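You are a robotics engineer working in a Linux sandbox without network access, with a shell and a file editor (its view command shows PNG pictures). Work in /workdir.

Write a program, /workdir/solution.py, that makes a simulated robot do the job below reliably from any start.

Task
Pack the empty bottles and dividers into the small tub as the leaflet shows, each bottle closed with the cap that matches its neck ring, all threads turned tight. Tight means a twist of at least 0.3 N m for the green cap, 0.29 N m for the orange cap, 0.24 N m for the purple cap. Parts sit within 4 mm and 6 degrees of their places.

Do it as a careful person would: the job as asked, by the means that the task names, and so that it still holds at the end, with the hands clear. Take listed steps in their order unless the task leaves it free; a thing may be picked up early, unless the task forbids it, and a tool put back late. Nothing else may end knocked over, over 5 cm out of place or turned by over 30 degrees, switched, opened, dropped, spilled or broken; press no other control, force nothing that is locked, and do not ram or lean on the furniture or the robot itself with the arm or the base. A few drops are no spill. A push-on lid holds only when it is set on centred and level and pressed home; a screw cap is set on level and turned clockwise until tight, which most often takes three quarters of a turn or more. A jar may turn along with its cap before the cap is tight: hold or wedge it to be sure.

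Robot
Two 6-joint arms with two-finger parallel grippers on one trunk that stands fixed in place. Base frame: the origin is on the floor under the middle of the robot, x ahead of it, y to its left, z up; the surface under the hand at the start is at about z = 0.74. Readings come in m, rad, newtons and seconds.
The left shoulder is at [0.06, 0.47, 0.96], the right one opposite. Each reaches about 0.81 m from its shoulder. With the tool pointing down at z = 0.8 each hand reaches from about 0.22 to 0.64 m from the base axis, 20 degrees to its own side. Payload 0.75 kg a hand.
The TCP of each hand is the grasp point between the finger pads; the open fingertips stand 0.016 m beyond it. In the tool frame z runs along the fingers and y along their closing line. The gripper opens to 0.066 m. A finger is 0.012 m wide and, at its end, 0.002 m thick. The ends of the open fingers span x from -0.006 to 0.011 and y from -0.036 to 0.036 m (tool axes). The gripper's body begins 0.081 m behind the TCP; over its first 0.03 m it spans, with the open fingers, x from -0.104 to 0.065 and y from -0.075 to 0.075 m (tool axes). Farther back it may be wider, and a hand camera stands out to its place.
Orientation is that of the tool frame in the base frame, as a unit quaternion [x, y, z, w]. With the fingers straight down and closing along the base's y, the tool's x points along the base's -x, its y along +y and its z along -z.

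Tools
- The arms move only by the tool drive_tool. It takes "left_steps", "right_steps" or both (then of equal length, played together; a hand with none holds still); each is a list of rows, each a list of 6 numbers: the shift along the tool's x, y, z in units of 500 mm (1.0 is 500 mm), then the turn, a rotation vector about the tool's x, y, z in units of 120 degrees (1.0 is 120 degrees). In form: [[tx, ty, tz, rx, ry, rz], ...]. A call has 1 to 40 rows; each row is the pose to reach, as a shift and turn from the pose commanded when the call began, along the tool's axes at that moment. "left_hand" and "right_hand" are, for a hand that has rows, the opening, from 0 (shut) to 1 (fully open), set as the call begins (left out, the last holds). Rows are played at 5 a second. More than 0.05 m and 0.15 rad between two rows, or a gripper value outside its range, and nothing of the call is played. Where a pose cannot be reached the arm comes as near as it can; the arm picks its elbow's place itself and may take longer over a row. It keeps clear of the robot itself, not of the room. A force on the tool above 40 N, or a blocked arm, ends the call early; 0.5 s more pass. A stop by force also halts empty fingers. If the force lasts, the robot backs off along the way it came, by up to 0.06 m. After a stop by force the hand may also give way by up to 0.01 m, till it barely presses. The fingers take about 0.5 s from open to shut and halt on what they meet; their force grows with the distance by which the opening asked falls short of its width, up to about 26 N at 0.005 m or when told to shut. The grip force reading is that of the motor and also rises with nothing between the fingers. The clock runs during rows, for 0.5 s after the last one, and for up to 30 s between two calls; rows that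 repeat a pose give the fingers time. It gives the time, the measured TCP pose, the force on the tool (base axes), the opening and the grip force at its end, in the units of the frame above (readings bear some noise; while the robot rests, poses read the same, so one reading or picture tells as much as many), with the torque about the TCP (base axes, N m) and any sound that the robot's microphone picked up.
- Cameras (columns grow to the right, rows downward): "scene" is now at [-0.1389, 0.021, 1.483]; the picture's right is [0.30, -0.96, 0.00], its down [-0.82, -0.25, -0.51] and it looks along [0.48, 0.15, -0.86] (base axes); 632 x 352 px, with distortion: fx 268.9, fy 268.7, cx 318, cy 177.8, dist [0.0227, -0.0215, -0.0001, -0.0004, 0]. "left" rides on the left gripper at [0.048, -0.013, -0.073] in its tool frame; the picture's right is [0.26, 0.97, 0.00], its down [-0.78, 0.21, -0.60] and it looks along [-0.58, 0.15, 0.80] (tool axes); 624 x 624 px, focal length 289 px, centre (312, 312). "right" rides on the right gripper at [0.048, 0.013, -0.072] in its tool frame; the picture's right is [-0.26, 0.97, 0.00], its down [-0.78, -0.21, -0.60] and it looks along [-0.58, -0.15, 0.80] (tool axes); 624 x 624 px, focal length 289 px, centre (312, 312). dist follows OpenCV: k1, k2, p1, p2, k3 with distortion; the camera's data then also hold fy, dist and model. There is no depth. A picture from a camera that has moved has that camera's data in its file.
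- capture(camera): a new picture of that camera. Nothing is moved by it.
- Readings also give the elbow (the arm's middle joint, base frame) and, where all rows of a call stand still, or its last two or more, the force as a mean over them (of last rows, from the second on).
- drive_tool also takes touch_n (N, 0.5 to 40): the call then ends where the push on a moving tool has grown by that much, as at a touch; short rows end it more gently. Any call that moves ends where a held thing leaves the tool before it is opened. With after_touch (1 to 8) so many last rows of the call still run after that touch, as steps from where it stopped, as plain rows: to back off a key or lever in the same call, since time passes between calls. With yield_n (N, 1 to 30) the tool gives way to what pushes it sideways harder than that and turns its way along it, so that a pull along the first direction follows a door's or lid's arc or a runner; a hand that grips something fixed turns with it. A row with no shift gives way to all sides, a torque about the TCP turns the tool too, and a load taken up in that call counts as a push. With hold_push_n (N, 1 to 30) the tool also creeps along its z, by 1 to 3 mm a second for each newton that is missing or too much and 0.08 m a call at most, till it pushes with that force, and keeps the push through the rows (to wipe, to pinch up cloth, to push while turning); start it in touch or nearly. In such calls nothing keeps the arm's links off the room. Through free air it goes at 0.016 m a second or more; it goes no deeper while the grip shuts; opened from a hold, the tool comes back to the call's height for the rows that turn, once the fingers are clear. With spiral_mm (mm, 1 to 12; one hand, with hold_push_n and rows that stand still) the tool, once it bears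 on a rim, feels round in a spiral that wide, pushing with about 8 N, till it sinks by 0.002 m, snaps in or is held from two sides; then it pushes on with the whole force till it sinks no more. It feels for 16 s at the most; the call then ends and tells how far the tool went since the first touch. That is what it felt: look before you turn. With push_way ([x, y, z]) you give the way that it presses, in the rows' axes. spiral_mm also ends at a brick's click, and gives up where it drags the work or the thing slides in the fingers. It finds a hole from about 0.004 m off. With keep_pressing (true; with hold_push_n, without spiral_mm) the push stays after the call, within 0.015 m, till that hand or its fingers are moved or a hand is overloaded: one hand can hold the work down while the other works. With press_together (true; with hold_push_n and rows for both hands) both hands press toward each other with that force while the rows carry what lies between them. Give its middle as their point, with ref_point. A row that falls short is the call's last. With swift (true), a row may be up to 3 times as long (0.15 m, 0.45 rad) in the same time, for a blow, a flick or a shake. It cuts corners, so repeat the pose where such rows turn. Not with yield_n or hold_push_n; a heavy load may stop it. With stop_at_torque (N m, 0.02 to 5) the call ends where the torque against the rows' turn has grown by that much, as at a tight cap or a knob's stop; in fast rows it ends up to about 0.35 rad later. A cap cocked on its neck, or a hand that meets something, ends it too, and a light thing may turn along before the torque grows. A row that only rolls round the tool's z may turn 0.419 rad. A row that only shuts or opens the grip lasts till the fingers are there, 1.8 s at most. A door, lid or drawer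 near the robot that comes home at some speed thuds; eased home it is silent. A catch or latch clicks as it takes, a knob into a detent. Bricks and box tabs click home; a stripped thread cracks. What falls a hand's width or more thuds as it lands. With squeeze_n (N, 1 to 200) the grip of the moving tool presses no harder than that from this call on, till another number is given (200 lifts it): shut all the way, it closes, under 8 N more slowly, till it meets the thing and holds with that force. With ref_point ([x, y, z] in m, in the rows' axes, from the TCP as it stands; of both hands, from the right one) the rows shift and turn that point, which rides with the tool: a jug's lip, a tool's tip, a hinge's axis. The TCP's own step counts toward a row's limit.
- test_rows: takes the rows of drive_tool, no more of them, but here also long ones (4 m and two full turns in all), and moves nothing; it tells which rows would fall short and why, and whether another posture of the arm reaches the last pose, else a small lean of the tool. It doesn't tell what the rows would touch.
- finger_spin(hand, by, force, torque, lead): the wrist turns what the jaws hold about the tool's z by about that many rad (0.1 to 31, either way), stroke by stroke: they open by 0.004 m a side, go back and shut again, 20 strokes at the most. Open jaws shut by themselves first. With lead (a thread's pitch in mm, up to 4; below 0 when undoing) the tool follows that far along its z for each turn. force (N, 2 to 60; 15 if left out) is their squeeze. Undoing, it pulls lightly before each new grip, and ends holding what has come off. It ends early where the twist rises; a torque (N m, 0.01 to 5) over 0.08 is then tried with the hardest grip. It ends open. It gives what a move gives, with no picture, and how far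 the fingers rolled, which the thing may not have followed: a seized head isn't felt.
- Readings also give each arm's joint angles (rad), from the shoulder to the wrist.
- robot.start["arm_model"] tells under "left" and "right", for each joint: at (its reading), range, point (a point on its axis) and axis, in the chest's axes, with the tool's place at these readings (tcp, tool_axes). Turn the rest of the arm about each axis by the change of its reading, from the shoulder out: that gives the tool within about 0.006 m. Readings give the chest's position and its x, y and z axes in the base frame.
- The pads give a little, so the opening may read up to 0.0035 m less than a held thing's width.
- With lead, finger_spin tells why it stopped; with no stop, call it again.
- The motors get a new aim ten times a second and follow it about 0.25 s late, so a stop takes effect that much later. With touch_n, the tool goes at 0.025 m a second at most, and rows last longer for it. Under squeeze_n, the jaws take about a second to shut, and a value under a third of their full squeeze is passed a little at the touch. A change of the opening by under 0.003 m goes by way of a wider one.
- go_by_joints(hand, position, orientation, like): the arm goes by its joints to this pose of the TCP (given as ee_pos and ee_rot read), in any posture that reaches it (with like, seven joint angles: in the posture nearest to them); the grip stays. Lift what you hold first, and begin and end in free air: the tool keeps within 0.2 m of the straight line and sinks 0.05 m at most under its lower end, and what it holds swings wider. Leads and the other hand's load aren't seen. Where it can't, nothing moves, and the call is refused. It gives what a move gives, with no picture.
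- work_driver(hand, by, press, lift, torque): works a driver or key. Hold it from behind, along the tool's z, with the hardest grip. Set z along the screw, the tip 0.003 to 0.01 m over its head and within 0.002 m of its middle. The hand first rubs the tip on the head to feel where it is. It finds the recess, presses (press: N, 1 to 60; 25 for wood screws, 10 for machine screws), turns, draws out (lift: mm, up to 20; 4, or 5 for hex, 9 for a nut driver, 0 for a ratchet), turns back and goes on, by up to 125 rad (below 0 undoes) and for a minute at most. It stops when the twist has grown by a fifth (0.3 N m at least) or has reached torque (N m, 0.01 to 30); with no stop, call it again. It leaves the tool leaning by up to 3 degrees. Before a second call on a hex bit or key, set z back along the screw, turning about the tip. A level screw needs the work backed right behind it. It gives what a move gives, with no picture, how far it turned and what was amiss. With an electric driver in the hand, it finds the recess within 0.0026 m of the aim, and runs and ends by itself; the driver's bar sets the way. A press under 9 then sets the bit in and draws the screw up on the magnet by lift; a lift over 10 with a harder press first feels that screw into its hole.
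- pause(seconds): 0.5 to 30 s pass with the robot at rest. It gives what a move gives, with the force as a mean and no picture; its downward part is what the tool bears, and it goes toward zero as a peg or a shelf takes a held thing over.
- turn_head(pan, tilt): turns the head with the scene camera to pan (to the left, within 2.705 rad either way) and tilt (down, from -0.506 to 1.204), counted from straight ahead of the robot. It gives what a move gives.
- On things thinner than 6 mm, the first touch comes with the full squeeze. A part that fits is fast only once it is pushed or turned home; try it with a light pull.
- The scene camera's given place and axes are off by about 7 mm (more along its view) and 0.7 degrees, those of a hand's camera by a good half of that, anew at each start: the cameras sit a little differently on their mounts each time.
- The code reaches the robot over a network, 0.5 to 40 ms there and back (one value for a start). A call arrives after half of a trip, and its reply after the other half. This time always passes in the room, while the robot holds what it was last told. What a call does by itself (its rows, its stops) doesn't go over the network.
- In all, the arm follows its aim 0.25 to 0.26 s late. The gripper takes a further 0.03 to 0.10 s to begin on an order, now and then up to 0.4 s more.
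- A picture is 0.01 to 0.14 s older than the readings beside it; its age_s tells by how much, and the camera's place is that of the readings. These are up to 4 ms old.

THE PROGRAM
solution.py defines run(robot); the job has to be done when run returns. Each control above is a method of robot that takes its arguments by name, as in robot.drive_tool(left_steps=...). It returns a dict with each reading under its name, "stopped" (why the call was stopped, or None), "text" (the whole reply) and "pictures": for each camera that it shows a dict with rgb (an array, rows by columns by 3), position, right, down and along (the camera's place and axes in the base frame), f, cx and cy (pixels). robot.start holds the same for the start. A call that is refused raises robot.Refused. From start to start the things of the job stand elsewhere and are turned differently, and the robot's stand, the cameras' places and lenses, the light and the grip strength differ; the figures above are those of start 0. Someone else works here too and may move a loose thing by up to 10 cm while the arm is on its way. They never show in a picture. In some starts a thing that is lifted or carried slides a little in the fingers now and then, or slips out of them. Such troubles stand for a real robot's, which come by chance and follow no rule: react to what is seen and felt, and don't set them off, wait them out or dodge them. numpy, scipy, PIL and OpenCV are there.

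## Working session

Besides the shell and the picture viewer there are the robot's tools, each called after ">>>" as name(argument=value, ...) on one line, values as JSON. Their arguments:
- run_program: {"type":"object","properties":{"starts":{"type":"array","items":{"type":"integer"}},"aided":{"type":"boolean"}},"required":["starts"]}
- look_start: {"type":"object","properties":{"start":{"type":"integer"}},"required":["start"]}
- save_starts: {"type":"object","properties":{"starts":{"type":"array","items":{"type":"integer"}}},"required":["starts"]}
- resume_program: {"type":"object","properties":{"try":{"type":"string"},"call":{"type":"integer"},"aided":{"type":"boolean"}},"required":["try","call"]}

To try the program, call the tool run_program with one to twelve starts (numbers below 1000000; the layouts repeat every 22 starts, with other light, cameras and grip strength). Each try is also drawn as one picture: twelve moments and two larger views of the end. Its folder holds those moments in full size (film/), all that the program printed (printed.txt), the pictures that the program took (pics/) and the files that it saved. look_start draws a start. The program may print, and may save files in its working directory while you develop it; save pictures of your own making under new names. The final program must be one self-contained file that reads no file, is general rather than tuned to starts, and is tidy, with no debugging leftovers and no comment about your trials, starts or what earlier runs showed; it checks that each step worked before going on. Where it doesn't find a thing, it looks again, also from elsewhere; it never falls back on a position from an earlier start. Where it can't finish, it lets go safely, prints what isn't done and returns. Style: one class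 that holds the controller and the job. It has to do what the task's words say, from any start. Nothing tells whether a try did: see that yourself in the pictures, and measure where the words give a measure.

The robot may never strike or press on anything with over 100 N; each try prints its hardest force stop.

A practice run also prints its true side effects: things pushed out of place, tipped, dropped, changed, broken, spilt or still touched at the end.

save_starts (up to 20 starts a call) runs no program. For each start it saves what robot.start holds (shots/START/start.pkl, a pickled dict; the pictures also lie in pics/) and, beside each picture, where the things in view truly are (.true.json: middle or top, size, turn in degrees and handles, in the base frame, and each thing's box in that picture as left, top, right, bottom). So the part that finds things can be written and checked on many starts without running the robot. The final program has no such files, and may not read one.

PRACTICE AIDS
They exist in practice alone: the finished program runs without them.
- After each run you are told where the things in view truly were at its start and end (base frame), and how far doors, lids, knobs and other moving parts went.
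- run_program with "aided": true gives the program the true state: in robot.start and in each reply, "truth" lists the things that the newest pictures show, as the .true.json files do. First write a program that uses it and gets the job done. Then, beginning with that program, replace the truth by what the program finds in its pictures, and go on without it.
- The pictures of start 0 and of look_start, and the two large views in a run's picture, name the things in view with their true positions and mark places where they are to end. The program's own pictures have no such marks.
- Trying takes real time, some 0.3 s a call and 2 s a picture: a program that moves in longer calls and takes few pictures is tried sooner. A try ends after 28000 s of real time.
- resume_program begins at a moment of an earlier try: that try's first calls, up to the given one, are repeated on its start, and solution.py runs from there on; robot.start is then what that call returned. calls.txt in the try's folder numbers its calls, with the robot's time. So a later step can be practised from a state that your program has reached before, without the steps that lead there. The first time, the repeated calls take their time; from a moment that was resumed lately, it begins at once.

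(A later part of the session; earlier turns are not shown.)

```bash
cd /workdir && cat src/m_motion.py src/n_seeing.py
```

```text
    # ---- Moving the arms ----

    def read_joints(self, hand):
        return np.delete(self.state[hand + '_joint angles'], 2)

    def joints(self, hand):
        return self.read_joints(hand) + self.arm[hand].offset

    def read_pose(self, hand):
        pose = shift(*self.state[hand + '_ee_pos'])
        pose[:3, :3] = Rotation.from_quat(self.state[hand + '_ee_rot']).as_matrix()
        return pose

    def correction(self, hand, read_joints):
        """What turns a pose as the motors read it into the true one."""
        return forward(hand, read_joints + self.arm[hand].offset) @ invert(forward(hand, read_joints))

    def pose(self, hand):
        return self.correction(hand, self.read_joints(hand)) @ self.read_pose(hand)

    def goal(self, hand):
        return forward(hand, self.arm[hand].aim)

    def width(self, hand):
        return self.state[hand + '_gripper_width']

    def forget_command(self, hand):
        """After a stop the robot goes on from about the measured pose."""
        arm = self.arm[hand]
        arm.command, arm.aim, arm.way, arm.extra = self.read_pose(hand), self.joints(hand), np.zeros(6), np.zeros(6)
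        arm.in_step = False

    def play(self, hand, poses, opening=None, **options):
        """Sends commanded poses as rows; tells whether they all ran."""
        arm, rows = self.arm[hand], []
        for start, end in zip([arm.command] + list(poses), poses):
            step = untwist(invert(start) @ end)
            rolls_only = norm(step[3:5]) < 1e-6 and norm(step[:2]) < 1e-6
            rows += list(between(start, end, int(max(norm(step[:3]) / 0.048, norm(step[3:]) / (0.41 if rolls_only else 0.145))) + 1))
        if opening is not None:
            options[hand + '_hand'] = float(np.clip(opening / FULL_OPENING, 0, 1))
        while rows:
            turned = norm(untwist(invert(arm.command) @ np.array(rows[:40]))[:, 3:], axis=1)
            count = int(np.argmax(np.r_[turned, np.pi] > 2.0))
            steps = untwist(invert(arm.command) @ np.array(rows[:count])) / np.repeat([0.5, rad(120)], 3)
            self.state = self.robot.drive_tool(**{hand + '_steps': steps.tolist()}, **options)
            arm.command, rows = rows[count - 1], rows[count:]
            self.trace(hand)  #dev
            if self.state['stopped'] or 'out of reach' in self.state['text']:
                self.forget_command(hand)
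                return False
        return True

    def command_for(self, hand, lead=1):
        """The command that brings the arm to its aim; without the lead for friction, the one that keeps it there."""
        arm = self.arm[hand]
        return forward(hand, arm.aim - arm.offset - lag(hand, arm.aim, lead * arm.way) + lead * arm.extra)

    def follow(self, hand, path, rest=(1, 0), **options):
        """Follows true joint angles row by row, leading each joint by its friction; rest lists the leads at the end."""
        arm, poses = self.arm[hand], []
        arm.aim, arm.way, arm.extra = self.joints(hand), np.zeros(6), np.zeros(6)
        arm.aim += self.wrist_slack(arm.aim, path[0])
        last = arm.aim
        for joints in path:
            moves = abs(joints - last) > 0.0015
            arm.way, last = np.where(moves, np.sign(joints - last), arm.way), np.where(moves, joints, last)
            if not poses:
                poses.append(self.command_for(hand))
            arm.aim = joints
            poses.append(self.command_for(hand))
        return self.play(hand, poses + [self.command_for(hand, lead) for lead in rest], **options)

    @staticmethod
    def wrist_slack(joints, other):
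        """The part of the difference that a nearly straight wrist can take up without turning the tool."""
        idle = np.array([0, 0, 0, 1, 0, -1.0])
        return idle * np.clip(idle @ (other - joints) / 2, -0.05, 0.05) * (abs(joints[4]) < 0.3)

    def glide(self, hand, goal, step=0.02, angle=0.1, **options):
        """Moves the tool along a straight line."""
        start, path = self.pose(hand), [self.joints(hand)]
        way = untwist(invert(start) @ goal)
        for pose in between(start, goal, int(max(norm(way[:3]) / step, norm(way[3:]) / angle)) + 1):
            path.append(nearest_joints(hand, pose, path[-1]))
        return self.follow(hand, path[1:], **options)

    def miss(self, hand, goal=None, focus=(0, 0, 0)):
        """Shift (of the focus, a point in the tool frame) and turn that are left to the goal."""
        goal, pose = self.goal(hand) if goal is None else goal, self.pose(hand)
        return np.r_[(goal - pose)[:3] @ np.r_[focus, 1], untwist(goal @ invert(pose))[3:]]

    def settle(self, hand, tolerance=0.0012, focus=(0, 0, 0), tries=4):
        """Nudges the joints that friction has left off their aim."""
        arm, weight = self.arm[hand], np.array([1, 1, 0.6, 0.08, 0.08, 0.08])
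        for _ in range(tries):
            error = self.miss(hand, focus=focus) * weight
            if norm(error) < tolerance or norm(error) > 0.03:
                break
            effect = np.array([self.miss(hand, forward(hand, arm.aim + step), focus) * weight - error
                               for step in 0.001 * np.eye(6)]).T / 0.001
            change = np.linalg.solve(effect.T @ effect + 0.02 ** 2 * np.eye(6), effect.T @ error)
            matter = abs(change) * norm(effect, axis=0)
            chosen = matter > min(tolerance / 2, 0.9 * matter.max())
            onward = np.sign(change) == arm.way
            arm.extra = np.where(chosen, np.where(onward, arm.extra + change, -0.3 * change), arm.extra)
            arm.way = np.where(chosen, np.sign(change), arm.way)
            self.play(hand, [self.command_for(hand, lead) for lead in (1, 1, 1, 0)])
        return norm(self.miss(hand, focus=focus) * weight)

    def grip(self, hand, opening, **options):
        """Sets the opening and gives the fingers time; returns the width that they come to."""
        self.play(hand, [self.arm[hand].command] * 4, opening, **options)
        return self.width(hand)

    def swing(self, hand, goal, **options):
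        """Moves all joints evenly; a way through the straight wrist is left to go_by_joints."""
        start = self.joints(hand)
        if min(abs(start[4]), abs(goal[4])) > 0.2 and start[4] * goal[4] > 0:
            poses = forward(hand, np.linspace(start, goal, 9))
            steps = untwist(invert(poses[:-1]) @ poses[1:])
            count = int(8 * max(norm(steps[:, :3], axis=1).max() / 0.04, norm(steps[:, 3:], axis=1).max() / 0.14)) + 1
            return self.follow(hand, np.linspace(start, goal, count + 1)[1:], **options)
        if options.get('opening') is not None:
            self.grip(hand, options['opening'])
        return all(self.jump(hand, joints) for joints in np.linspace(start, goal, int(abs(goal - start).max() / 0.9) + 2)[1:])

    def jump(self, hand, goal):
        """Goes by the joints; this also pins down the pose that the robot takes as commanded."""
        arm, start = self.arm[hand], self.joints(hand)
        arm.aim, arm.way, arm.extra = goal, np.sign(goal - start) * (abs(goal - start) > 0.02), np.zeros(6)
        command = self.command_for(hand)
        try:
            self.state = self.robot.go_by_joints(
                hand=hand, position=command[:3, 3].tolist(), like=np.insert(goal - arm.offset, 2, 0).tolist(),
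                orientation=Rotation.from_matrix(command[:3, :3]).as_quat().tolist())
        except self.robot.Refused as why:
            self.note('refused', why)  #dev
            return self.follow(hand, np.linspace(start, goal, 13)[1:])
        arm.command, arm.in_step = command, True
        self.trace(hand, 'joints')  #dev
        if self.state['stopped']:
            self.forget_command(hand)
        return not self.state['stopped']

    # ---- Planning motions ----

    def arm_solids(self, hand, joints=None):
        elbow, wrist, tip = links(hand, self.joints(hand) if joints is None else joints)
        return [rod(SHOULDER[hand], elbow[:3, 3], 0.04), rod(elbow[:3, 3], wrist[:3, 3], 0.04),
                block(tip @ shift(z=-0.16), [0, 0, 0.07], 0.04), block(tip @ shift(z=-0.09), [0.03, 0.076, 0.016]),
                block(tip @ shift(-0.022, 0, -0.105), [0.082, 0.025, 0.033]),
                block(tip @ shift(z=-0.055), [0.028, self.width(hand) / 2 + 0.029, 0.02]),
                block(tip @ shift(z=-0.01), [0.016, self.width(hand) / 2 + 0.02, 0.026])]

    def clearance(self, hand, joints, opening, solids, load=None):
        """How near hand, forearm and load come to the solids and to the robot's stand, for each posture."""
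        elbow, wrist, tip = links(hand, joints)
        balls = hand_balls(opening) if load is None else np.vstack([hand_balls(opening), load])
        forearm = carry(elbow, np.outer([0.05, 0.12, 0.19, 0.25], Z))
        points = np.concatenate([carry(tip, balls[:, :3]), forearm], -2)
        stand = [block(shift(*SHOULDER[hand] - 0.1 * Z), [0, 0, 0.17], 0.11), block(shift(z=0.4), [0.186, 1, 0.44])]
        return (gap(points, solids + stand) - np.r_[balls[:, 3], [0.036] * 4]).min(-1)

    @staticmethod
    def strain(hand, paths):
        """Joints and cost (infinite where out of range) of tool paths (n x steps), for both wrist postures."""
        joints, span = inverse(hand, paths)
        room = np.minimum(joints - JOINT_LOW, JOINT_HIGH - joints).min(-1)
        cost = ((np.maximum(span - 0.545, 0) / 0.02) ** 2 + (np.maximum(0.3 - room, 0) / 0.15) ** 2
                + (np.maximum(0.45 - abs(joints[..., 4]), 0) / 0.15) ** 2)
        cost = np.where((span > REACH) | (room < 0.1) | (abs(joints[..., 4]) < 0.12), np.inf, cost).max(-1)
        if paths.shape[1] > 1:
            cost[abs(np.diff(joints, axis=-2)).max((-1, -2)) > 1.3] = np.inf
        return joints, cost

    def choose(self, hand, paths, cost, opening, solids, load=None, margin=0.002, comfort=0.02, like=None):
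        """The best of the tool paths that is in reach and clear, or None."""
        like = self.joints(hand) if like is None else like
        joints, strain = self.strain(hand, paths)
        total = (strain + cost + 0.15 * abs(joints[:, :, 0] - like).sum(-1)).ravel()
        joints, order, best = joints.reshape((-1,) + joints.shape[2:]), np.argsort(total), None
        order = order[np.isfinite(total[order])]
        for batch in np.split(order, range(40, len(order), 40)):
            if not len(batch) or best and total[batch[0]] > best.cost:
                break
            room = self.clearance(hand, joints[batch], opening, solids, load).min(-1)
            rating = np.where(room < margin, np.inf, total[batch] + 6 * np.maximum(1 - room / comfort, 0) ** 2)
            k = rating.argmin()
            if rating[k] < (best.cost if best else np.inf):
                index = batch[k] % len(paths)
                best = SimpleNamespace(hand=hand, index=index, path=paths[index], joints=joints[batch[k]],
                                       cost=rating[k], room=room[k])
        return best

    def route(self, hand, goal, opening, solids):
        """Waypoints in joint space that keep clear on the way to the goal."""
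        start, load = self.joints(hand), self.arm[hand].load

        def rate(route):
            way = np.vstack([np.linspace(a, b, int(abs(b - a).max() / 0.07) + 2) for a, b in zip(route, route[1:])])
            room = self.clearance(hand, way, opening, solids, load)
            tips = forward(hand, way)[:, :3, 3]
            wanted = np.minimum.reduce([np.full(len(way), 0.03)] + [
                room[end] - 0.002 + 0.2 * norm(tips - tips[end], axis=1) for end in (0, -1)])
            return min((room - wanted).min(), (REACH + 0.012 - inverse(hand, forward(hand, way))[1]).min())

        def raised(joints, angle):
            return np.clip(joints - angle * np.array([0, 1, -0.5, 0, 0, 0]), JOINT_LOW + 0.1, JOINT_HIGH - 0.1)

        routes = [[start, goal]]
        for angle in (0.2, 0.4, 0.7):
            up, over = raised(start, angle), raised(goal, angle)
            routes += [[start, (up + over) / 2, goal], [start, over, goal], [start, up, goal], [start, up, over, goal]]
        for _ in range(60):
            angles = self.random.uniform(0.1, 0.8, 3)
            middle = raised((start + goal) / 2 + self.random.normal(0, 0.35, 6), angles[2])
            routes.append([start, raised(start, angles[0] / 2), middle, raised(goal, angles[1] / 2), goal])
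        best, best_rating = None, -np.inf
        for route in routes:
            rating = rate(route)
            if rating > best_rating:
                best, best_rating = route, rating
            if rating >= 0:
                break
        self.note('route', len(best), round(best_rating, 4)) if best_rating < 0 else 0  #dev
        if best_rating < -0.022:
            raise RuntimeError('there is no clear way for the %s arm' % hand)
        return best[1:]

    def travel(self, hand, goal, opening=None):
        """Goes through free air to these joint angles."""
        for _ in range(3):
            if not self.arm[hand].in_step:
                self.jump(hand, self.joints(hand) - [0, 0.025, 0, 0, 0, 0])
            solids = self.solids() + self.arm_solids(OTHER[hand])
            route = self.route(hand, goal, max(self.width(hand), opening or 0), solids)
            if all(self.swing(hand, joints, opening=opening, rest=(1, 0) * (joints is route[-1])) for joints in route):
                if norm(self.miss(hand, forward(hand, goal))[:3]) < 0.014:
                    return
                self.note('off', self.miss(hand, forward(hand, goal)) * 1000)  #dev
                self.arm[hand].in_step = False
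        raise RuntimeError('the %s arm did not get where it should' % hand)

    def park(self, hand):
        pose = shift(0.27, 0.5 * SIDE[hand], 1.04) @ tool(0.35 * SIDE[hand], 0.1)
        if norm(self.miss(hand, pose)[:3]) > 0.03:
            self.travel(hand, inverse(hand, pose)[0][0])
    # ---- Looking ----

    def snap(self, hand):
        """A picture from the hand's camera, with what stands in its way."""
        shot, arm = self.robot.capture(camera=hand)['pictures'][hand], self.arm[hand]
        picture = SimpleNamespace(
            hand=hand, rgb=shot['rgb'], focal=shot['f'], centre=np.array([shot['cx'], shot['cy']]) - 0.5, gain=arm.gain,
            given=camera_pose(shot), joints=self.read_joints(hand), other_arm=self.arm_solids(OTHER[hand]))
        picture.pose = self.camera(picture)
        picture.free = free_of_fingers(picture, arm.lens @ arm.seat, self.width(hand))
        self.keep(picture)  #dev
        return picture

    def camera(self, picture):
        arm = self.arm[picture.hand]
        return self.correction(picture.hand, picture.joints) @ picture.given @ arm.seat @ arm.mount

    def adjust(self, sights, spreads, calibrate=False, rounds=(3, 2, 1, 1)):
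        """Moves things and cameras till the sights fit; spreads lists how far each thing (and in which way) may be off.

        A sight tells, for points of a thing, the planes through the camera in which they were seen.
        """
        things, pictures = ([*{id(item): item for item in (getattr(sight, key) for sight in sights)}.values()]
                            for key in ('thing', 'picture'))
        row = {id(item): 6 * k for k, item in enumerate(things + pictures)}
        arms = {hand: 6 * len(row) + 12 * k for k, hand in enumerate(SIDE)}
        scale = np.concatenate([spreads(thing) for thing in things] + [CAMERA_SPREAD] * len(pictures)
                               + [ARM_SPREAD * calibrate] * 2)
        values, starts = np.zeros(len(scale)), [thing.pose for thing in things]
        for hand, k in arms.items():
            values[k:k + 12] = np.r_[self.arm[hand].offset, untwist(self.arm[hand].mount)]
        for picture in pictures:
            picture.pose = self.camera(picture)
        for slack in rounds:
            matrix, pull = np.zeros((len(scale),) * 2), np.zeros(len(scale))
            effects = {id(picture): calibrate and self.arm_effect(picture) for picture in pictures}
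            for sight in sights:
                to_camera = invert(sight.picture.pose) @ sight.thing.pose
                points, normals = carry(to_camera, sight.points), sight.planes @ to_camera[:3, :3]
                error = (points * sight.planes).sum(1)
                camera = -np.c_[sight.planes, np.cross(points, sight.planes)]
                slopes = np.c_[normals, np.cross(sight.points, normals), camera,
                               camera @ effects[id(sight.picture)] if calibrate else np.zeros((len(error), 12))]
                blur = 0.0004 + 0.002 * norm(points, axis=1)
                weights = sight.weights / (blur ** 2 + (error / slack) ** 2)
                index = np.r_[row[id(sight.thing)] + np.arange(6), row[id(sight.picture)] + np.arange(6),
                              arms[sight.picture.hand] + np.arange(12)]
                matrix[np.ix_(index, index)] += slopes.T @ (weights[:, None] * slopes)
                pull[index] -= slopes.T @ (weights * error)
            values += scale * np.linalg.solve(scale[:, None] * matrix * scale + np.eye(len(scale)),
                                              scale * pull - values / np.where(scale > 0, scale, 1))
            for hand, k in arms.items():
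                self.arm[hand].offset, self.arm[hand].mount = values[k:k + 6].copy(), twist(values[k + 6:k + 12])
            for thing, start in zip(things, starts):
                thing.pose = start @ twist(values[row[id(thing)]:][:6])
            for picture in pictures:
                picture.pose = self.camera(picture) @ twist(values[row[id(picture)]:][:6])

    def arm_effect(self, picture):
        """How the camera moves, in its own frame, with the arm's joint offsets and with its mount."""
        joints = picture.joints + self.arm[picture.hand].offset
        moves = forward(picture.hand, joints + 1e-5 * np.eye(6)) @ invert(forward(picture.hand, joints))
        return np.c_[untwist(invert(picture.pose) @ moves @ picture.pose).T / 1e-5, np.eye(6)]

    def seat_camera(self, hand, pictures):
        """Finds how the camera sits on the hand from the open fingers, the one thing that all its pictures share."""
        arm, pictures = self.arm[hand], [picture for picture in pictures if picture.hand == hand]
        blend = SimpleNamespace(**vars(pictures[0]))
        blend.rgb = np.median([picture.rgb for picture in pictures], 0).astype(np.uint8)
        blend.free, blend.other_arm = np.ones_like(blend.free), []
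        fingers = make('fingers', hand, 'hand', blend.pose @ invert(arm.lens))
        self.fit([fingers], [blend], lambda _: np.repeat([0.004, 0], 3))
        arm.seat = invert(fingers.pose @ arm.lens) @ blend.pose
        for picture in pictures:
            picture.pose = self.camera(picture)
            picture.free = free_of_fingers(picture, arm.lens @ arm.seat, FULL_OPENING)

    def calibrate(self, pictures):
        """Finds the joints' offsets and the cameras' mounts from the caps, which most pictures show."""
        found = [(picture, *blob) for picture in pictures for blob in cap_blobs(picture)]
        for radius in (0.07, 0.025):
            blobs, sights = [(picture, colour, ray, cap_place(picture, ray)) for picture, colour, ray in found], []
            for colour in COLUMNS * 2:
                places = np.array([blob[3] for blob in blobs if blob[1] == colour]).reshape(-1, 3)
                if len(places) < 3:
                    continue
                near = places[(norm(places[:, None] - places, axis=-1) < radius).sum(1).argmax()]
                cap = make('cap', colour, 'table', shift(*near))
                seen = [blob[1] == colour and norm(blob[3] - near) < radius for blob in blobs]
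                sights += [SimpleNamespace(picture=picture, thing=cap, points=np.zeros((2, 3)), weights=np.ones(2),
                                           planes=unit(np.cross(ray, [X, Y])))
                           for picture, _, ray, _ in itertools.compress(blobs, seen)]
                blobs = [blob for blob, used in zip(blobs, seen) if not used]
            self.adjust(sights, lambda cap: [0.05, 0.05, 0, 0, 0, 0], True, (30, 20, 10, 5, 3, 3))
            for picture in pictures:
                picture.pose = self.camera(picture)

    def balance(self, pictures):
        """Sets each camera's colour gains so that the table is grey."""
        points = np.stack(np.meshgrid(np.arange(0.32, 0.66, 0.01), np.arange(-0.5, 0.5, 0.01), TABLE), -1)[:, :, 0]
        for hand in SIDE:
            colours = np.vstack([colours_at(picture, points)[sample(picture.free, project(picture, points)) > 0]
                                 for picture in pictures if picture.hand == hand]) + 1
            self.arm[hand].gain /= np.median(colours / colours.mean(1, keepdims=True), 0)

    def blockers(self, thing):
        """What hides the thing; the clear tub and bottles do so only in part."""
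        solids = []
        for other in self.things:
            if other is thing or other.place == 'lost' or other.kind == 'tub':
                continue
            solids += solids_of(other)[:1]
        return solids

    def sights(self, things, pictures, reach):
        traces = [trace_edges(thing, picture, solids) for thing in things for solids in [self.blockers(thing)]
                  for picture in pictures if norm(thing.pose[:3, 3] - picture.pose[:3, 3]) < 0.55]
        return [sight_of(trace, reach) for trace in traces if trace]

    def fit(self, things, pictures, spreads):
        """Lays the things' outlines on the pictures; returns for each how well they show it, from 0 to 1."""
        for picture in pictures:
            picture.pose = self.camera(picture)
        for thing in things:
            traces = self.sights([thing], pictures, 0.002)
            if traces:
                thing.pose = thing.pose @ best_shift(traces, spreads(thing), self.random)
        for reach in (0.002, 0.0012):
            sights = self.sights(things, pictures, reach)
            self.adjust(sights, spreads)
        self.last_sights = sights  #dev
        return [quality([sight for sight in sights if sight.thing is thing]) for thing in things]

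    def locate(self, thing, view, pictures):
        """Finds a thing that lies somewhere in the view from above; tells whether it did."""
        yaws = {'cap': [0], 'tub': np.arange(0, 180, 3), 'bottle': np.arange(0, 360, 6)}[thing.kind]
        free = gap(view.points * [1, 1, 0] + (TABLE + 0.008) * Z, self.solids(thing, *self.cargo(thing))[2:]) > 0.006
        before, found = thing.pose, []
        for place, score in search(thing.kind, thing.sort, view, rad(yaws), free):
            near = sorted(pictures, key=lambda picture: norm(picture.pose[:2, 3] - place[:2]))[:8]
            for flip in (0, np.pi) if thing.kind == 'bottle' else (0,):
                thing.pose = resting(thing.kind, place + [0, 0, flip])
                shown, = self.fit([thing], near, lambda thing: freedom(thing, 0.007, 0.05))
                self.note('candidate', thing.kind, thing.sort, place, float(score), shown)  #dev
                found.append((shown, thing.pose))
            if max(shown for shown, _ in found) > SURE[thing.kind]:
                break
        shown, pose = max(found, key=lambda entry: entry[0], default=(0, None))
        thing.pose = pose if shown > 0.75 * SURE[thing.kind] else before
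        return thing.pose is not before

    def survey_pictures(self):
        pictures = []
        for hand in sorted(SIDE, key=lambda hand: -abs(self.pose(hand)[1, 3])):
            self.park(hand)
        for hand, side in SIDE.items():
            for view in SURVEY * [1, side, 1, side, 1, side]:
                self.travel(hand, inverse(hand, shift(*view[:3]) @ tool(*rad(view[3:])))[0][0], FULL_OPENING)
                pictures.append(self.snap(hand))
            self.park(hand)
        return pictures

    def survey(self, pictures):
        """Finds everything on the table, and calibrates the arms on it."""
        for hand in SIDE:
            self.seat_camera(hand, pictures)
        self.balance(pictures)
        self.calibrate(pictures)
        low, middle, high = (top_view(pictures, TABLE + height) for height in (0.008, 0.03, 0.088))
        x, y = low.points[..., 0], low.points[..., 1]
        steps = np.median(abs(np.diff(low.light, axis=0))[:, abs(y[0]) < 0.4], 1)
        self.edge = x[np.argmax(steps * (abs(x[1:, 0] - 0.27) < 0.075)), 0]
        foot = search('leaflet', '', low, rad(np.arange(-20, 21, 2)), (abs(x - self.edge - 0.48) < 0.1) & (abs(y) < 0.25))
        racks = search('rack', '', high, rad(np.arange(0, 360, 4)), x < self.edge + 0.4)
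        if not foot or not racks:
            raise RuntimeError('the leaflet or the rack is not to be seen')
        self.leaflet, self.back = make('leaflet', '', 'table', resting('leaflet', foot[0][0])), foot[0][0][0]
        self.rack = make('rack', '', 'table', resting('rack', racks[0][0]))
        dividers = [make('divider', sort, 'rack', self.rack.pose @ shift(0, k * RACK_PITCH, RACK_FLOOR + DIVIDER_HEIGHT / 2))
                    for k, sort in ((1, 'long'), (0, 'short'), (-1, 'short'))]
        self.tub = make('tub', 'small', 'lost')
        self.things = [self.leaflet, self.rack, self.tub] + dividers + [
            make(kind, colour, 'lost') for kind in ('bottle', 'cap') for colour in COLUMNS * 2]
        self.fit(dividers, pictures, lambda divider: np.array([0.006, 0.004, 0, 0, 0, 0.03]))
        for thing in self.things:
            if thing.place == 'lost' and self.locate(thing, {'cap': low, 'bottle': middle, 'tub': high}[thing.kind], pictures):
                thing.place = 'table'
        found = [thing for thing in self.things[2:] if thing.place != 'lost']
        for reach in (0.004, 0.002, 0.0012):
            sights = self.sights(found, pictures, reach)
            self.adjust(sights, lambda thing: freedom(thing, 0.01, 0.05), calibrate=True)
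        self.rack.pose = flat(*np.mean([divider.pose[:2, 3] for divider in dividers], 0), heading(dividers[0].pose[:3, 0]), TABLE)
        self.last_sights = sights  #dev

    def choose_view(self, hand, point, distance, slant, toward=None, others=None):
        """Joint angles from which the hand's camera sees the point, or None.

        It should look down at this slant from the vertical and, if given, toward this heading.
        """
        lens = self.arm[hand].lens
        yaw, pitch, roll, far = grid(rad(np.arange(0, 360, 15)), rad(np.arange(0, 101, 10)), [0, np.pi], [1, 1.2, 1.45])
        poses = tool(yaw, pitch, roll)
        ray = poses[:, :3, :3] @ lens[:3, :3] @ [0, -0.25, 0.968]
        poses[:, :3, 3] = point - distance * far[:, None] * ray - poses[:, :3, :3] @ lens[:3, 3]
        cost = ((np.arccos(-ray[:, 2]) - slant) / 0.2) ** 2 + 6 * (far - 1)
        if toward is not None:
            cost += (np.sin(slant) * wrap(heading(ray) - toward) / 0.25) ** 2
        others = self.arm_solids(OTHER[hand]) if others is None else others
        sight = point - distance * far[:, None, None] * np.linspace(0.15, 1, 12)[:, None] * ray[:, None]
        cost += (np.maximum(0.04 - gap(sight, others).min(1), 0) / 0.015) ** 2
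        view = self.choose(hand, poses[:, None], cost, FULL_OPENING, self.solids() + others, margin=0.025, comfort=0.05)
        return view and view.joints[0]
```

```bash
cd /workdir && cat src/p_handling.py src/q_tub.py src/r_dividers.py src/s_bottles.py src/t_caps.py
```

```text
    # ---- Picking up and setting down ----

    def plan_carry(self, hands, thing, grasps, grasp_cost, opening, rise, targets, target_cost, landing):
        """The best way to take the thing and set it on one of the targets, or None.

        Grasps (sorts x variants) are tool poses in the thing's frame; the variants of a sort hold it alike.
        The landing lists the shifts from the target that the thing passes on its way down.
        """
        solids, plans, landing = self.solids(thing), [], shift(*np.vstack([landing, np.zeros(3)]).T)
        for hand, (variants, cost) in itertools.product(hands, zip(grasps, grasp_cost)):
            poses = thing.pose @ variants
            paths = np.stack([poses @ shift(z=-0.06), poses @ shift(z=-0.025), poses, shift(z=rise) @ poses], 1)
            pick = self.choose(hand, paths, cost, opening, solids, margin=0.0, comfort=0.012)
            if pick is None or plans and pick.cost > min(plan.cost for plan in plans):
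                continue
            put = self.choose(hand, landing @ (targets @ variants[0])[:, None], target_cost, opening, solids,
                              margin=0.0, comfort=0.012, like=pick.joints[-1])
            if put is not None:
                plans.append(SimpleNamespace(hand=hand, grasp=variants[0], spin=variants[pick.index] @ invert(variants[0]),
                                             pick=pick, put=put, opening=opening, rise=rise, target=targets[put.index], cost=pick.cost + put.cost))
        return min(plans, key=lambda plan: plan.cost, default=None)

    def take(self, thing, plan, width):
        """Grips the thing as planned and lifts it; False where it has moved or the fingers miss it."""
        hand, before = plan.hand, thing.pose
        self.travel(hand, plan.pick.joints[0], plan.opening)
        if not self.look_at(thing, hand) or norm(untwist(invert(before) @ thing.pose) * [1, 1, 1, 0.1, 0.1, 0.1]) > 0.015:
            return False
        thing.pose = thing.pose @ plan.spin
        goal = thing.pose @ plan.grasp
        self.glide(hand, goal @ shift(z=-0.028))
        self.settle(hand, 0.0015)
        self.glide(hand, goal, step=0.012)
        self.settle(hand, 0.0015, tries=2)
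        got = self.grip(hand, 0)
        self.note('take', thing.kind, thing.sort, 'width', got, 'miss', self.miss(hand) * 1000)  #dev
        if not width[0] < got < width[1]:
            self.let_go(hand, plan.opening)
            return False
        self.note_held(hand, thing, plan.grasp)
        self.glide(hand, shift(z=plan.rise) @ self.pose(hand), step=0.015)
        return self.holds(hand)

    def note_held(self, hand, thing, grasp):
        """Notes the thing's pose in the tool; the pads have centred it and squared it up."""
        error = untwist(invert(self.pose(hand)) @ thing.pose @ grasp) * [1, 0, 1, 0, 1, 0]
        self.set_held(hand, thing, twist(error) @ invert(grasp))
        thing.place, self.arm[hand].held_width = 'hand', self.width(hand)

    def set_held(self, hand, thing, pose):
        arm = self.arm[hand]
        arm.held, arm.hold, arm.load = thing, pose, placed_balls(thing, pose)

    def holds(self, hand):
        """Whether the fingers still have their thing between them."""
        arm = self.arm[hand]
        if self.width(hand) < 0.6 * arm.held_width - 0.0002:
            self.note('lost', arm.held.kind, self.width(hand), arm.held_width)  #dev
            arm.held.place, arm.held, arm.load = 'lost', None, None
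        return arm.held is not None

    def let_go(self, hand, opening, place='table'):
        """Opens the fingers and draws them back."""
        arm = self.arm[hand]
        if arm.held:
            arm.held.pose, arm.held.place = self.pose(hand) @ arm.hold, place
        arm.held = arm.load = None
        self.grip(hand, opening)
        pose = self.pose(hand)
        self.glide(hand, shift(z=0.02) @ pose @ shift(z=-0.045))

    def bring_over(self, plan):
        """Carries the held thing to where its landing begins."""
        self.travel(plan.hand, plan.put.joints[0])
        return self.holds(plan.hand)

    def lower(self, hand, goal, heights, focus=(0, 0, 0), limit=0.0045):
        """Comes down on the goal by way of these heights over it; returns the height at which it is held up, or None."""
        for height in heights:
            self.glide(hand, shift(z=height) @ goal, step=0.008)
            miss = self.miss(hand, shift(z=height) @ goal, focus)
            self.note('lower', height, miss * 1000)  #dev
            if miss[2] < -limit:
                return height - miss[2]
        return None

    # ---- Making room ----

    @staticmethod
    def body_grasps():
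        along, pitch, roll = grid([-0.04, -0.005], rad([-45, -30, -15, 0, 15, 30, 45]), [0, np.pi])
        grasps = shift(along) @ tool(0, pitch, roll) @ shift(z=-0.003)
        return grasps[:, None], (pitch / 0.5) ** 2 + 15 * abs(along) + 2 * (roll > 0)

    @staticmethod
    def neck_grasps():
        pitch = rad([20, 30, 40])
        return (shift(0.086) @ tool(np.pi, pitch))[:, None], (pitch - rad(30)) ** 2 * 20

    @staticmethod
    def cap_grasps(pitches):
        pitch, yaw = np.meshgrid(rad(pitches), rad(np.arange(0, 360, 15)), indexing='ij')
        return shift(z=0.004) @ tool(yaw, pitch) @ shift(-0.002 * np.sin(pitch), 0, -0.009), (rad(pitches) / 0.6) ** 2

    def owner(self, thing):
        """The hand on the thing's side of the rack."""
        return 'left' if thing.pose[1, 3] > self.rack.pose[1, 3] else 'right'

    def free_spots(self, thing, hand, keep_out, taker):
        """Free places within the hand's reach from which the taker can go on with the thing, and their cost."""
        bottle, side = thing.kind == 'bottle', SIDE[hand]
        x, y, yaw = grid(np.arange(self.edge + 0.03, self.back - 0.03, 0.02), side * np.arange(-0.2, 0.54, 0.015),
                         np.pi + rad([-40, -20, 0, 20, 40]) if bottle else rad([0, 90, 180, 270]))
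        poses, balls = flat(x, y, yaw, TABLE + (BOTTLE_RADIUS if bottle else CAP_HEIGHT / 2)), balls_of(thing)
        points = carry(poses, balls[:, :3])
        room = (gap(points, self.solids(thing)[1:] + keep_out) - balls[:, 3]).min(1)
        free = (room > 0.018) & (points[..., 0].min(1) > self.edge + 0.022) & (abs(points[..., 1]).max(1) < 0.52)
        poses, room, yaw = poses[free], room[free], yaw[free]
        cost = 60 * np.maximum(0.035 - room, 0) + 3 * abs(yaw - np.pi) * bottle
        if taker == hand:
            cost += 25 * abs(side * poses[:, 1, 3] - (0.5 if hand == self.capper else 0.3))
            cost += 10 * abs(poses[:, 0, 3] - self.edge - 0.06) * (not bottle)
        grasp = self.neck_grasps()[0][1, 0] if bottle else self.cap_grasps([0])[0][0, 0] @ turn(2, 0.4 * side)
        paths = above(poses @ grasp, 0, 0.1)
        joints, strain = self.strain(taker, paths)
        cost, joints = cost + strain.min(0), joints[strain.argmin(0), np.arange(len(paths))]
        best = np.argsort(cost)[:500]
        if bottle:
            cost[best] += 800 * np.maximum(0.01 - self.clearance(taker, joints[best, 0], 0.046, self.solids(thing)[1:]), 0)
        return poses[best], cost[best]

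    def put_aside(self, thing, hand, keep_out=(), taker=None):
        """Lays a bottle or cap on a free spot, a bottle with its neck toward the robot."""
        for _ in range(4):
            if thing.place == 'lost':
                self.find_again(thing)
            bottle, (targets, cost) = thing.kind == 'bottle', self.free_spots(thing, hand, list(keep_out), taker or hand)
            grasps = self.body_grasps() if bottle else self.cap_grasps([0, 20, 35, 50])
            plan = self.plan_carry([hand], thing, *grasps, 0.066 if bottle else 0.05, 0.09, targets, cost, [0.07 * Z])
            if plan is None:
                raise RuntimeError('the %s %s cannot be moved' % (thing.sort, thing.kind))
            self.note('aside', thing.kind, thing.sort, place_of(thing.pose), place_of(plan.target), plan.cost)  #dev
            self.park(OTHER[hand])
            if self.take(thing, plan, (0.045, 0.06) if bottle else (0.026, 0.034)) and self.bring_over(plan):
                self.glide(hand, shift(z=0.0005) @ plan.target @ invert(self.arm[hand].hold), step=0.012)
                self.let_go(hand, plan.opening)
                thing.pose = plan.target
                if self.look_at(thing, hand):
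                    return
        raise RuntimeError('the %s %s could not be moved' % (thing.sort, thing.kind))
    # ---- Bringing the tub into reach ----

    def station_cost(self, places, capper, standing):
        """How badly the tub serves at these places, with its +y side toward the holding arm.

        The capping arm has to come straight down on that row, the other one to reach it from the side.
        """
        poses, holder = flat(*places.T), OTHER[capper]
        row = carry(poses, np.array([[x, CELL[1], 0] for x in (-CELL[0], CELL[0])]))[..., :2]
        near, far = (norm(row - SHOULDER[hand][:2], axis=-1).max(1) for hand in (capper, holder))
        askew = wrap(heading(SHOULDER[holder][:2] - row.mean(1)) - places[:, 2] - np.pi / 2)
        rack = gap(poses[:, :3, 3] + (TABLE + 0.012) * Z, solids_of(self.rack))
        cost = ((np.maximum(near - 0.51, 0) / 0.01) ** 2 + (np.maximum(far - 0.69, 0) / 0.015) ** 2 + (askew / 0.12) ** 2
                + (np.maximum(0.15 - rack, 0) / 0.008) ** 2 + (np.maximum(self.edge + 0.13 - places[:, 0], 0) / 0.015) ** 2)
        for divider in self.all('divider', place='rack') if standing else []:
            cost += (np.maximum(0.03 - tub_room(places, placed_balls(divider, divider.pose)), 0) / 0.003) ** 2
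        return cost

    def best_station(self, capper, standing=False):
        side = SIDE[capper]
        places = np.stack(grid(np.arange(0.3, 0.55, 0.005), side * np.arange(0.05, 0.35, 0.005),
                               np.pi / 2 + side * rad(np.arange(40, 90, 3))), -1)
        cost = self.station_cost(places, capper, standing)
        return places[cost.argmin()], cost.min()

    def choose_sides(self):
        """The arm that has the more room beside the rack screws the caps on."""
        cost = {hand: self.best_station(hand)[1] + 30 * SIDE[hand] * self.rack.pose[1, 3] for hand in SIDE}
        self.capper = min(cost, key=cost.get)
        self.holder, self.station = OTHER[self.capper], self.best_station(self.capper)[0]

    def tub_way(self, goal):
        """Places (x, y, yaw) along which the tub can slide to the goal, around the rack and loose things."""
        start, step, turns = place_of(self.tub.pose), 0.015, 18
        axes = [start[0] + step * np.arange(-28, 20), start[1] + step * np.arange(-38, 39), start[2] + np.arange(turns) * np.pi / turns]
        axes[0] = axes[0][(axes[0] > min(self.edge + 0.07, start[0] - step)) & (axes[0] < max(0.7, start[0] + step))]
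        axes[1] = axes[1][abs(axes[1]) < max(0.34, abs(start[1]) + step)]
        places = np.stack(np.meshgrid(*axes, indexing='ij'), -1)
        fixed = [placed_balls(thing, thing.pose) for thing in [self.rack] + self.all('divider', place='rack')]
        fixed.append([[self.back + 1, start[1], 0, 1]])
        loose = [placed_balls(thing, thing.pose) for thing in self.all('bottle', place='table') + self.all('cap', place='table')]
        toll = 1 + (np.maximum(0.03 - tub_room(places, np.vstack(fixed)), 0) / 0.005) ** 2
        if loose:
            toll += 4 * np.clip(1 - tub_room(places, np.vstack(loose)) / 0.02, 0, 1)
        toll += 20 * np.maximum(places[..., 0] - 0.55, 0)
        index = np.arange(toll.size).reshape(toll.shape)
        tails, heads, lengths = [], [], []
        for move in list(itertools.product((-1, 0, 1), repeat=3))[:13]:
            inner = tuple(slice(max(d, 0), n + min(d, 0)) for d, n in zip(move[:2], toll.shape))
            tails.append(index[inner].ravel())
            heads.append(np.roll(index, move, (0, 1, 2))[inner].ravel())
            lengths.append(norm(move) * (toll.flat[tails[-1]] + toll.flat[heads[-1]]))
        graph = sparse.csr_matrix((np.concatenate(lengths), (np.concatenate(tails), np.concatenate(heads))), (toll.size,) * 2)
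        first, last = (index.flat[(norm(places[..., :2] - end[:2], axis=-1) + abs(wrap(places[..., 2] - end[2], np.pi))).argmin()]
                       for end in (start, goal))
        previous, nodes = csgraph.dijkstra(graph, False, last, return_predecessors=True)[1], [first]
        while nodes[-1] != last:
            nodes.append(previous[nodes[-1]])
        way = np.vstack([start, places.reshape(-1, 3)[nodes[1:-1]], goal])
        way[:, 2] = np.unwrap(way[:, 2], period=np.pi)
        for _ in range(3):
            way[1:-1] = (way[:-2] + 2 * way[1:-1] + way[2:]) / 4
        return way

    def wall_grasps(self):
        """Tool poses in the tub's frame that pinch a wall at its rim, and their cost."""
        grasps, cost = [], []
        for quarter in range(4):
            depth = WALL[1 - quarter % 2]
            along, pitch, roll = grid([-0.04, 0.04] if quarter % 2 else [-0.066, 0, 0.066],
                                      rad([-50, -35, -20, 0, 20, 35, 50]), [0, np.pi])
            grasps.append(turn(2, quarter * np.pi / 2) @ shift(along, depth, RIM - 0.009) @ tool(0, pitch, roll) @ shift(z=-0.007))
            cost.append((pitch / 0.5) ** 2 + 400 * (along ** 2 + depth ** 2))
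        return np.vstack(grasps), np.concatenate(cost)

    def drag_tub(self, way):
        """Pinches the wall where that takes the tub farthest along the way, and slides it there."""
        grasps, cost = self.wall_grasps()
        poses = flat(*way.T, TABLE) @ grasps[:, None]
        paths = np.concatenate([poses[:, :1] @ shift(z=-0.06), poses], 1)
        cargo = [thing for thing in self.things if thing.place == 'tub']
        solids, drag = self.solids(self.tub, *cargo), None
        balls = hand_balls(0.024)
        inside = (gap(carry(poses[:, 0], balls[:, :3]), [s for thing in cargo for s in solids_of(thing)]) - balls[:, 3]).min(1)
        for count in range(len(way), 1, -1):
            options = [self.choose(hand, paths[:, :count + 1], np.where(inside > 0.002, cost, np.inf), 0.024, solids) for hand in SIDE]
            drag = min(filter(None, options), key=lambda option: option.cost, default=None)
            if drag:
                break
        if drag is None:
            raise RuntimeError('the tub is out of reach')
        hand, before = drag.hand, self.tub.pose
        self.note('drag', hand, count, len(way), way[0], way[count - 1], drag.cost)  #dev
        self.park(OTHER[hand])
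        self.travel(hand, drag.joints[0], 0.024)
        if not self.look_at(self.tub, hand) or norm((self.tub.pose - before)[:3] @ [0.1, 0, 0, 1]) > 0.012:
            return
        goal = self.tub.pose @ grasps[drag.index]
        self.glide(hand, goal @ shift(z=-0.028))
        self.settle(hand, 0.002)
        self.glide(hand, goal, step=0.012)
        if self.grip(hand, 0) < 0.012:
            self.note('pinch', self.width(hand), self.miss(hand) * 1000)  #dev
            hold = invert(self.pose(hand)) @ self.tub.pose
            joints = np.vstack([np.linspace(a, b, 3)[1:] for a, b in zip(drag.joints[1:], drag.joints[2:])])
            self.follow(hand, joints)
            self.settle(hand, 0.003, tries=2)
            self.set_tub(flat(*place_of(self.pose(hand) @ hold), TABLE))
        self.let_go(hand, 0.024)
        self.look_at(self.tub, hand)

    def clear_way(self, way):
        """Lays aside what lies in the tub's way or at its station; tells whether anything did."""
        keep_out = [block(flat(*place, TABLE), [*TUB_HALF, 0.2]) for place in way]
        keep_out.append(block(shift(*self.station[:2], TABLE), [0, 0, 0.2], 0.125))
        moved = False
        for thing in sorted(self.all('bottle', place='table') + self.all('cap', place='table'),
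                            key=lambda thing: (thing.kind != 'bottle', -abs(thing.pose[1, 3]))):
            balls = placed_balls(thing, thing.pose)
            if (gap(balls[:, :3], keep_out[2:]) - balls[:, 3]).min() < 0.008:
                self.put_aside(thing, self.owner(thing), keep_out)
                moved = True
        return moved

    def bring_tub(self, standing=False):
        """Slides the tub to where both arms can work on it."""
        goal, least = self.best_station(self.capper, standing)
        for _ in range(10):
            place = place_of(self.tub.pose)
            if self.station_cost(np.array([place, place + [0, 0, np.pi]]), self.capper, standing).min() < least + 3:
                return
            way = self.tub_way(goal)
            if not self.clear_way(way):
                self.drag_tub(way)
        raise RuntimeError('the tub could not be brought into reach')
    # ---- Dividers ----

    @staticmethod
    def divider_grasps(sort):
        """Pinches of the top edge; a short divider's middle is left free for the long one that it crosses."""
        along, pitch, roll = grid([0] if sort == 'long' else [-0.024, 0.024], rad(np.arange(-50, 51, 10)), [0, np.pi])
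        grasps = shift(along, 0, DIVIDER_HEIGHT / 2 - 0.016) @ tool(0, pitch, roll) @ shift(z=-0.012)
        return grasps[:, None], (pitch / 0.6) ** 2

    def divider_targets(self, slot):
        """Both ways round in the slot: 0 is the long one, -1 and 1 are the short ones."""
        return self.tub.pose @ flat(slot * RIB, 0, abs(slot) * np.pi / 2 + np.array([0, np.pi]), FLOOR + DIVIDER_HEIGHT / 2)

    def plan_divider(self, divider, slot):
        return self.plan_carry(SIDE, divider, *self.divider_grasps(divider.sort), 0.022, 0.115,
                               self.divider_targets(slot), 0, [0.125 * Z, 0.06 * Z])
    # ---- Bottles ----

    def cell(self, colour, row):
        """Where a bottle stands in the tub's frame."""
        return shift((COLUMNS.index(colour) - 1) * CELL[0], row * CELL[1], FLOOR + BOTTLE_HALF)

    def row_of(self, hand):
        """The row of cells on the hand's side."""
        return 1 if (SHOULDER[hand] - self.tub.pose[:3, 3]) @ self.tub.pose[:3, 1] > 0 else -1

    def plan_bottle(self, bottle, hand):
        row = self.row_of(self.holder) * (1 if hand == self.holder else -1)
        targets = self.tub.pose @ self.cell(bottle.sort, row) @ turn(2, rad(np.arange(0, 360, 10))) @ UPRIGHT
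        landing = [0.075 * row * self.tub.pose[:3, 1] + 0.125 * Z, 0.11 * Z, 0.05 * Z]
        return self.plan_carry([hand], bottle, *self.neck_grasps(), 0.046, 0.13, targets, 0, landing)
    # ---- Caps ----

    def mouth(self, bottle):
        return (bottle.pose @ [BOTTLE_HALF, 0, 0, 1])[:3]

    def plan_hold(self, bottle):
        """A level grip of the bottle's neck, under the cap's place, from the holding arm's side."""
        inward = heading(-self.row_of(self.holder) * self.tub.pose[:3, 1])
        yaw, pitch, roll = grid(rad(np.arange(-25, 26, 5)), rad([86, 90, 94]), [np.pi])
        poses = shift(*self.mouth(bottle) - 0.027 * Z) @ tool(inward + yaw, pitch, roll) @ shift(z=-0.007)
        paths = np.stack([poses @ shift(z=-0.055), poses @ shift(z=-0.03), poses], 1)
        cost = (yaw / 0.3) ** 2 + ((pitch - np.pi / 2) / 0.1) ** 2
        return self.choose(self.holder, paths, cost, 0.046, self.solids(bottle), margin=0.0, comfort=0.012)

    def roll(self, hand, angle, sink=0.0, step=0.3, **options):
        """Turns the tool about its own axis (clockwise, seen from above) and follows a thread down."""
        arm, count = self.arm[hand], int(abs(angle) / step) + 1
        part = np.arange(1, count + 1) / count
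        done = self.play(hand, arm.command @ turn(2, angle * part) @ shift(z=sink * part), **options)
        arm.aim = self.joints(hand)
        return done

    def plan_cap(self, cap, bottle):
        """The capping hand comes straight down, its wrist wound back for a long clockwise stroke."""
        hand, (grasps, cost) = self.capper, self.cap_grasps([0])
        targets = shift(*self.mouth(bottle)) @ turn(2, rad(np.arange(0, 360, 15)))
        wound = -SIDE[hand] * inverse(hand, targets @ grasps[0, 0])[0][0, :, 5]
        return self.plan_carry([hand], cap, grasps, cost, 0.046, 0.09, targets, 4 * abs(wound + 2.5), [0.06 * Z])

    def take_cap(self, bottle):
        """Picks up a cap for the bottle; the holding arm passes on one that lies out of reach."""
        cap = min(self.all('cap', sort=bottle.sort, place='table'),
                  key=lambda cap: norm(cap.pose[:3, 3] - SHOULDER[self.capper]))
        plan = self.plan_cap(cap, bottle)
        if plan is None or plan.pick.cost > 9:
            self.put_aside(cap, self.owner(cap), taker=self.capper)
            plan = self.plan_cap(cap, bottle)
            self.park(self.holder)
        return plan if plan and self.take(cap, plan, (0.026, 0.034)) else None

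    def hold_neck(self, bottle):
        hand, hold = self.holder, self.plan_hold(bottle)
        self.travel(hand, hold.joints[0], 0.046)
        self.glide(hand, hold.path[1])
        self.settle(hand, 0.0015)
        self.glide(hand, hold.path[2], step=0.012)
        self.note('hold', self.grip(hand, 0), self.miss(hand) * 1000, hold.cost, hold.room)  #dev
        return 0.018 < self.width(hand) < 0.036

    def torque(self):
        """The twist that the capping hand exerts, less its wrist's friction."""
        return self.state[self.capper + '_ft_torque'][2] - 0.05

    def screw(self, bottle, cap):
        """Turns the cap, which sits on the neck, stroke by stroke until it is snug."""
        hand, turned = self.capper, 0.0
        for stroke in range(4):
            start = -SIDE[hand] * self.joints(hand)[5]
            done = self.roll(hand, 2.7 - start, 0.002, stop_at_torque=0.14)
            turned += -SIDE[hand] * self.joints(hand)[5] - start
            self.note('stroke', np.degrees(turned), done, self.pose(hand)[:3, 3], self.torque())  #dev
            if not done:
                return turned
            self.regrip(bottle)
        return turned

    def regrip(self, bottle):
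        hand = self.capper
        self.grip(hand, 0.04)
        pose = self.pose(hand)
        self.glide(hand, flat(*place_of(pose), self.mouth(bottle)[2] + 0.0125) @ turn(1, np.pi) @ turn(2, np.pi))
        self.roll(hand, -2.5 + SIDE[hand] * self.joints(hand)[5], step=0.4)
        self.note('regrip', self.grip(hand, 0), self.pose(hand)[:3, 3])  #dev

    def tighten(self, wanted):
        hand, best = self.capper, 0.0
        for _ in range(20):
            self.roll(hand, rad(3.5), step=0.03)
            first = self.torque()
            self.play(hand, [self.arm[hand].command] * 2)
            best = max(best, (first + self.torque()) / 2)
            self.note('tighten', first, self.torque(), self.state[self.holder + '_ft_torque'][2], np.degrees(untwist(invert(self.read_pose(hand)) @ self.arm[hand].command)[5]))  #dev
            if best > wanted:
                break
        return best
```

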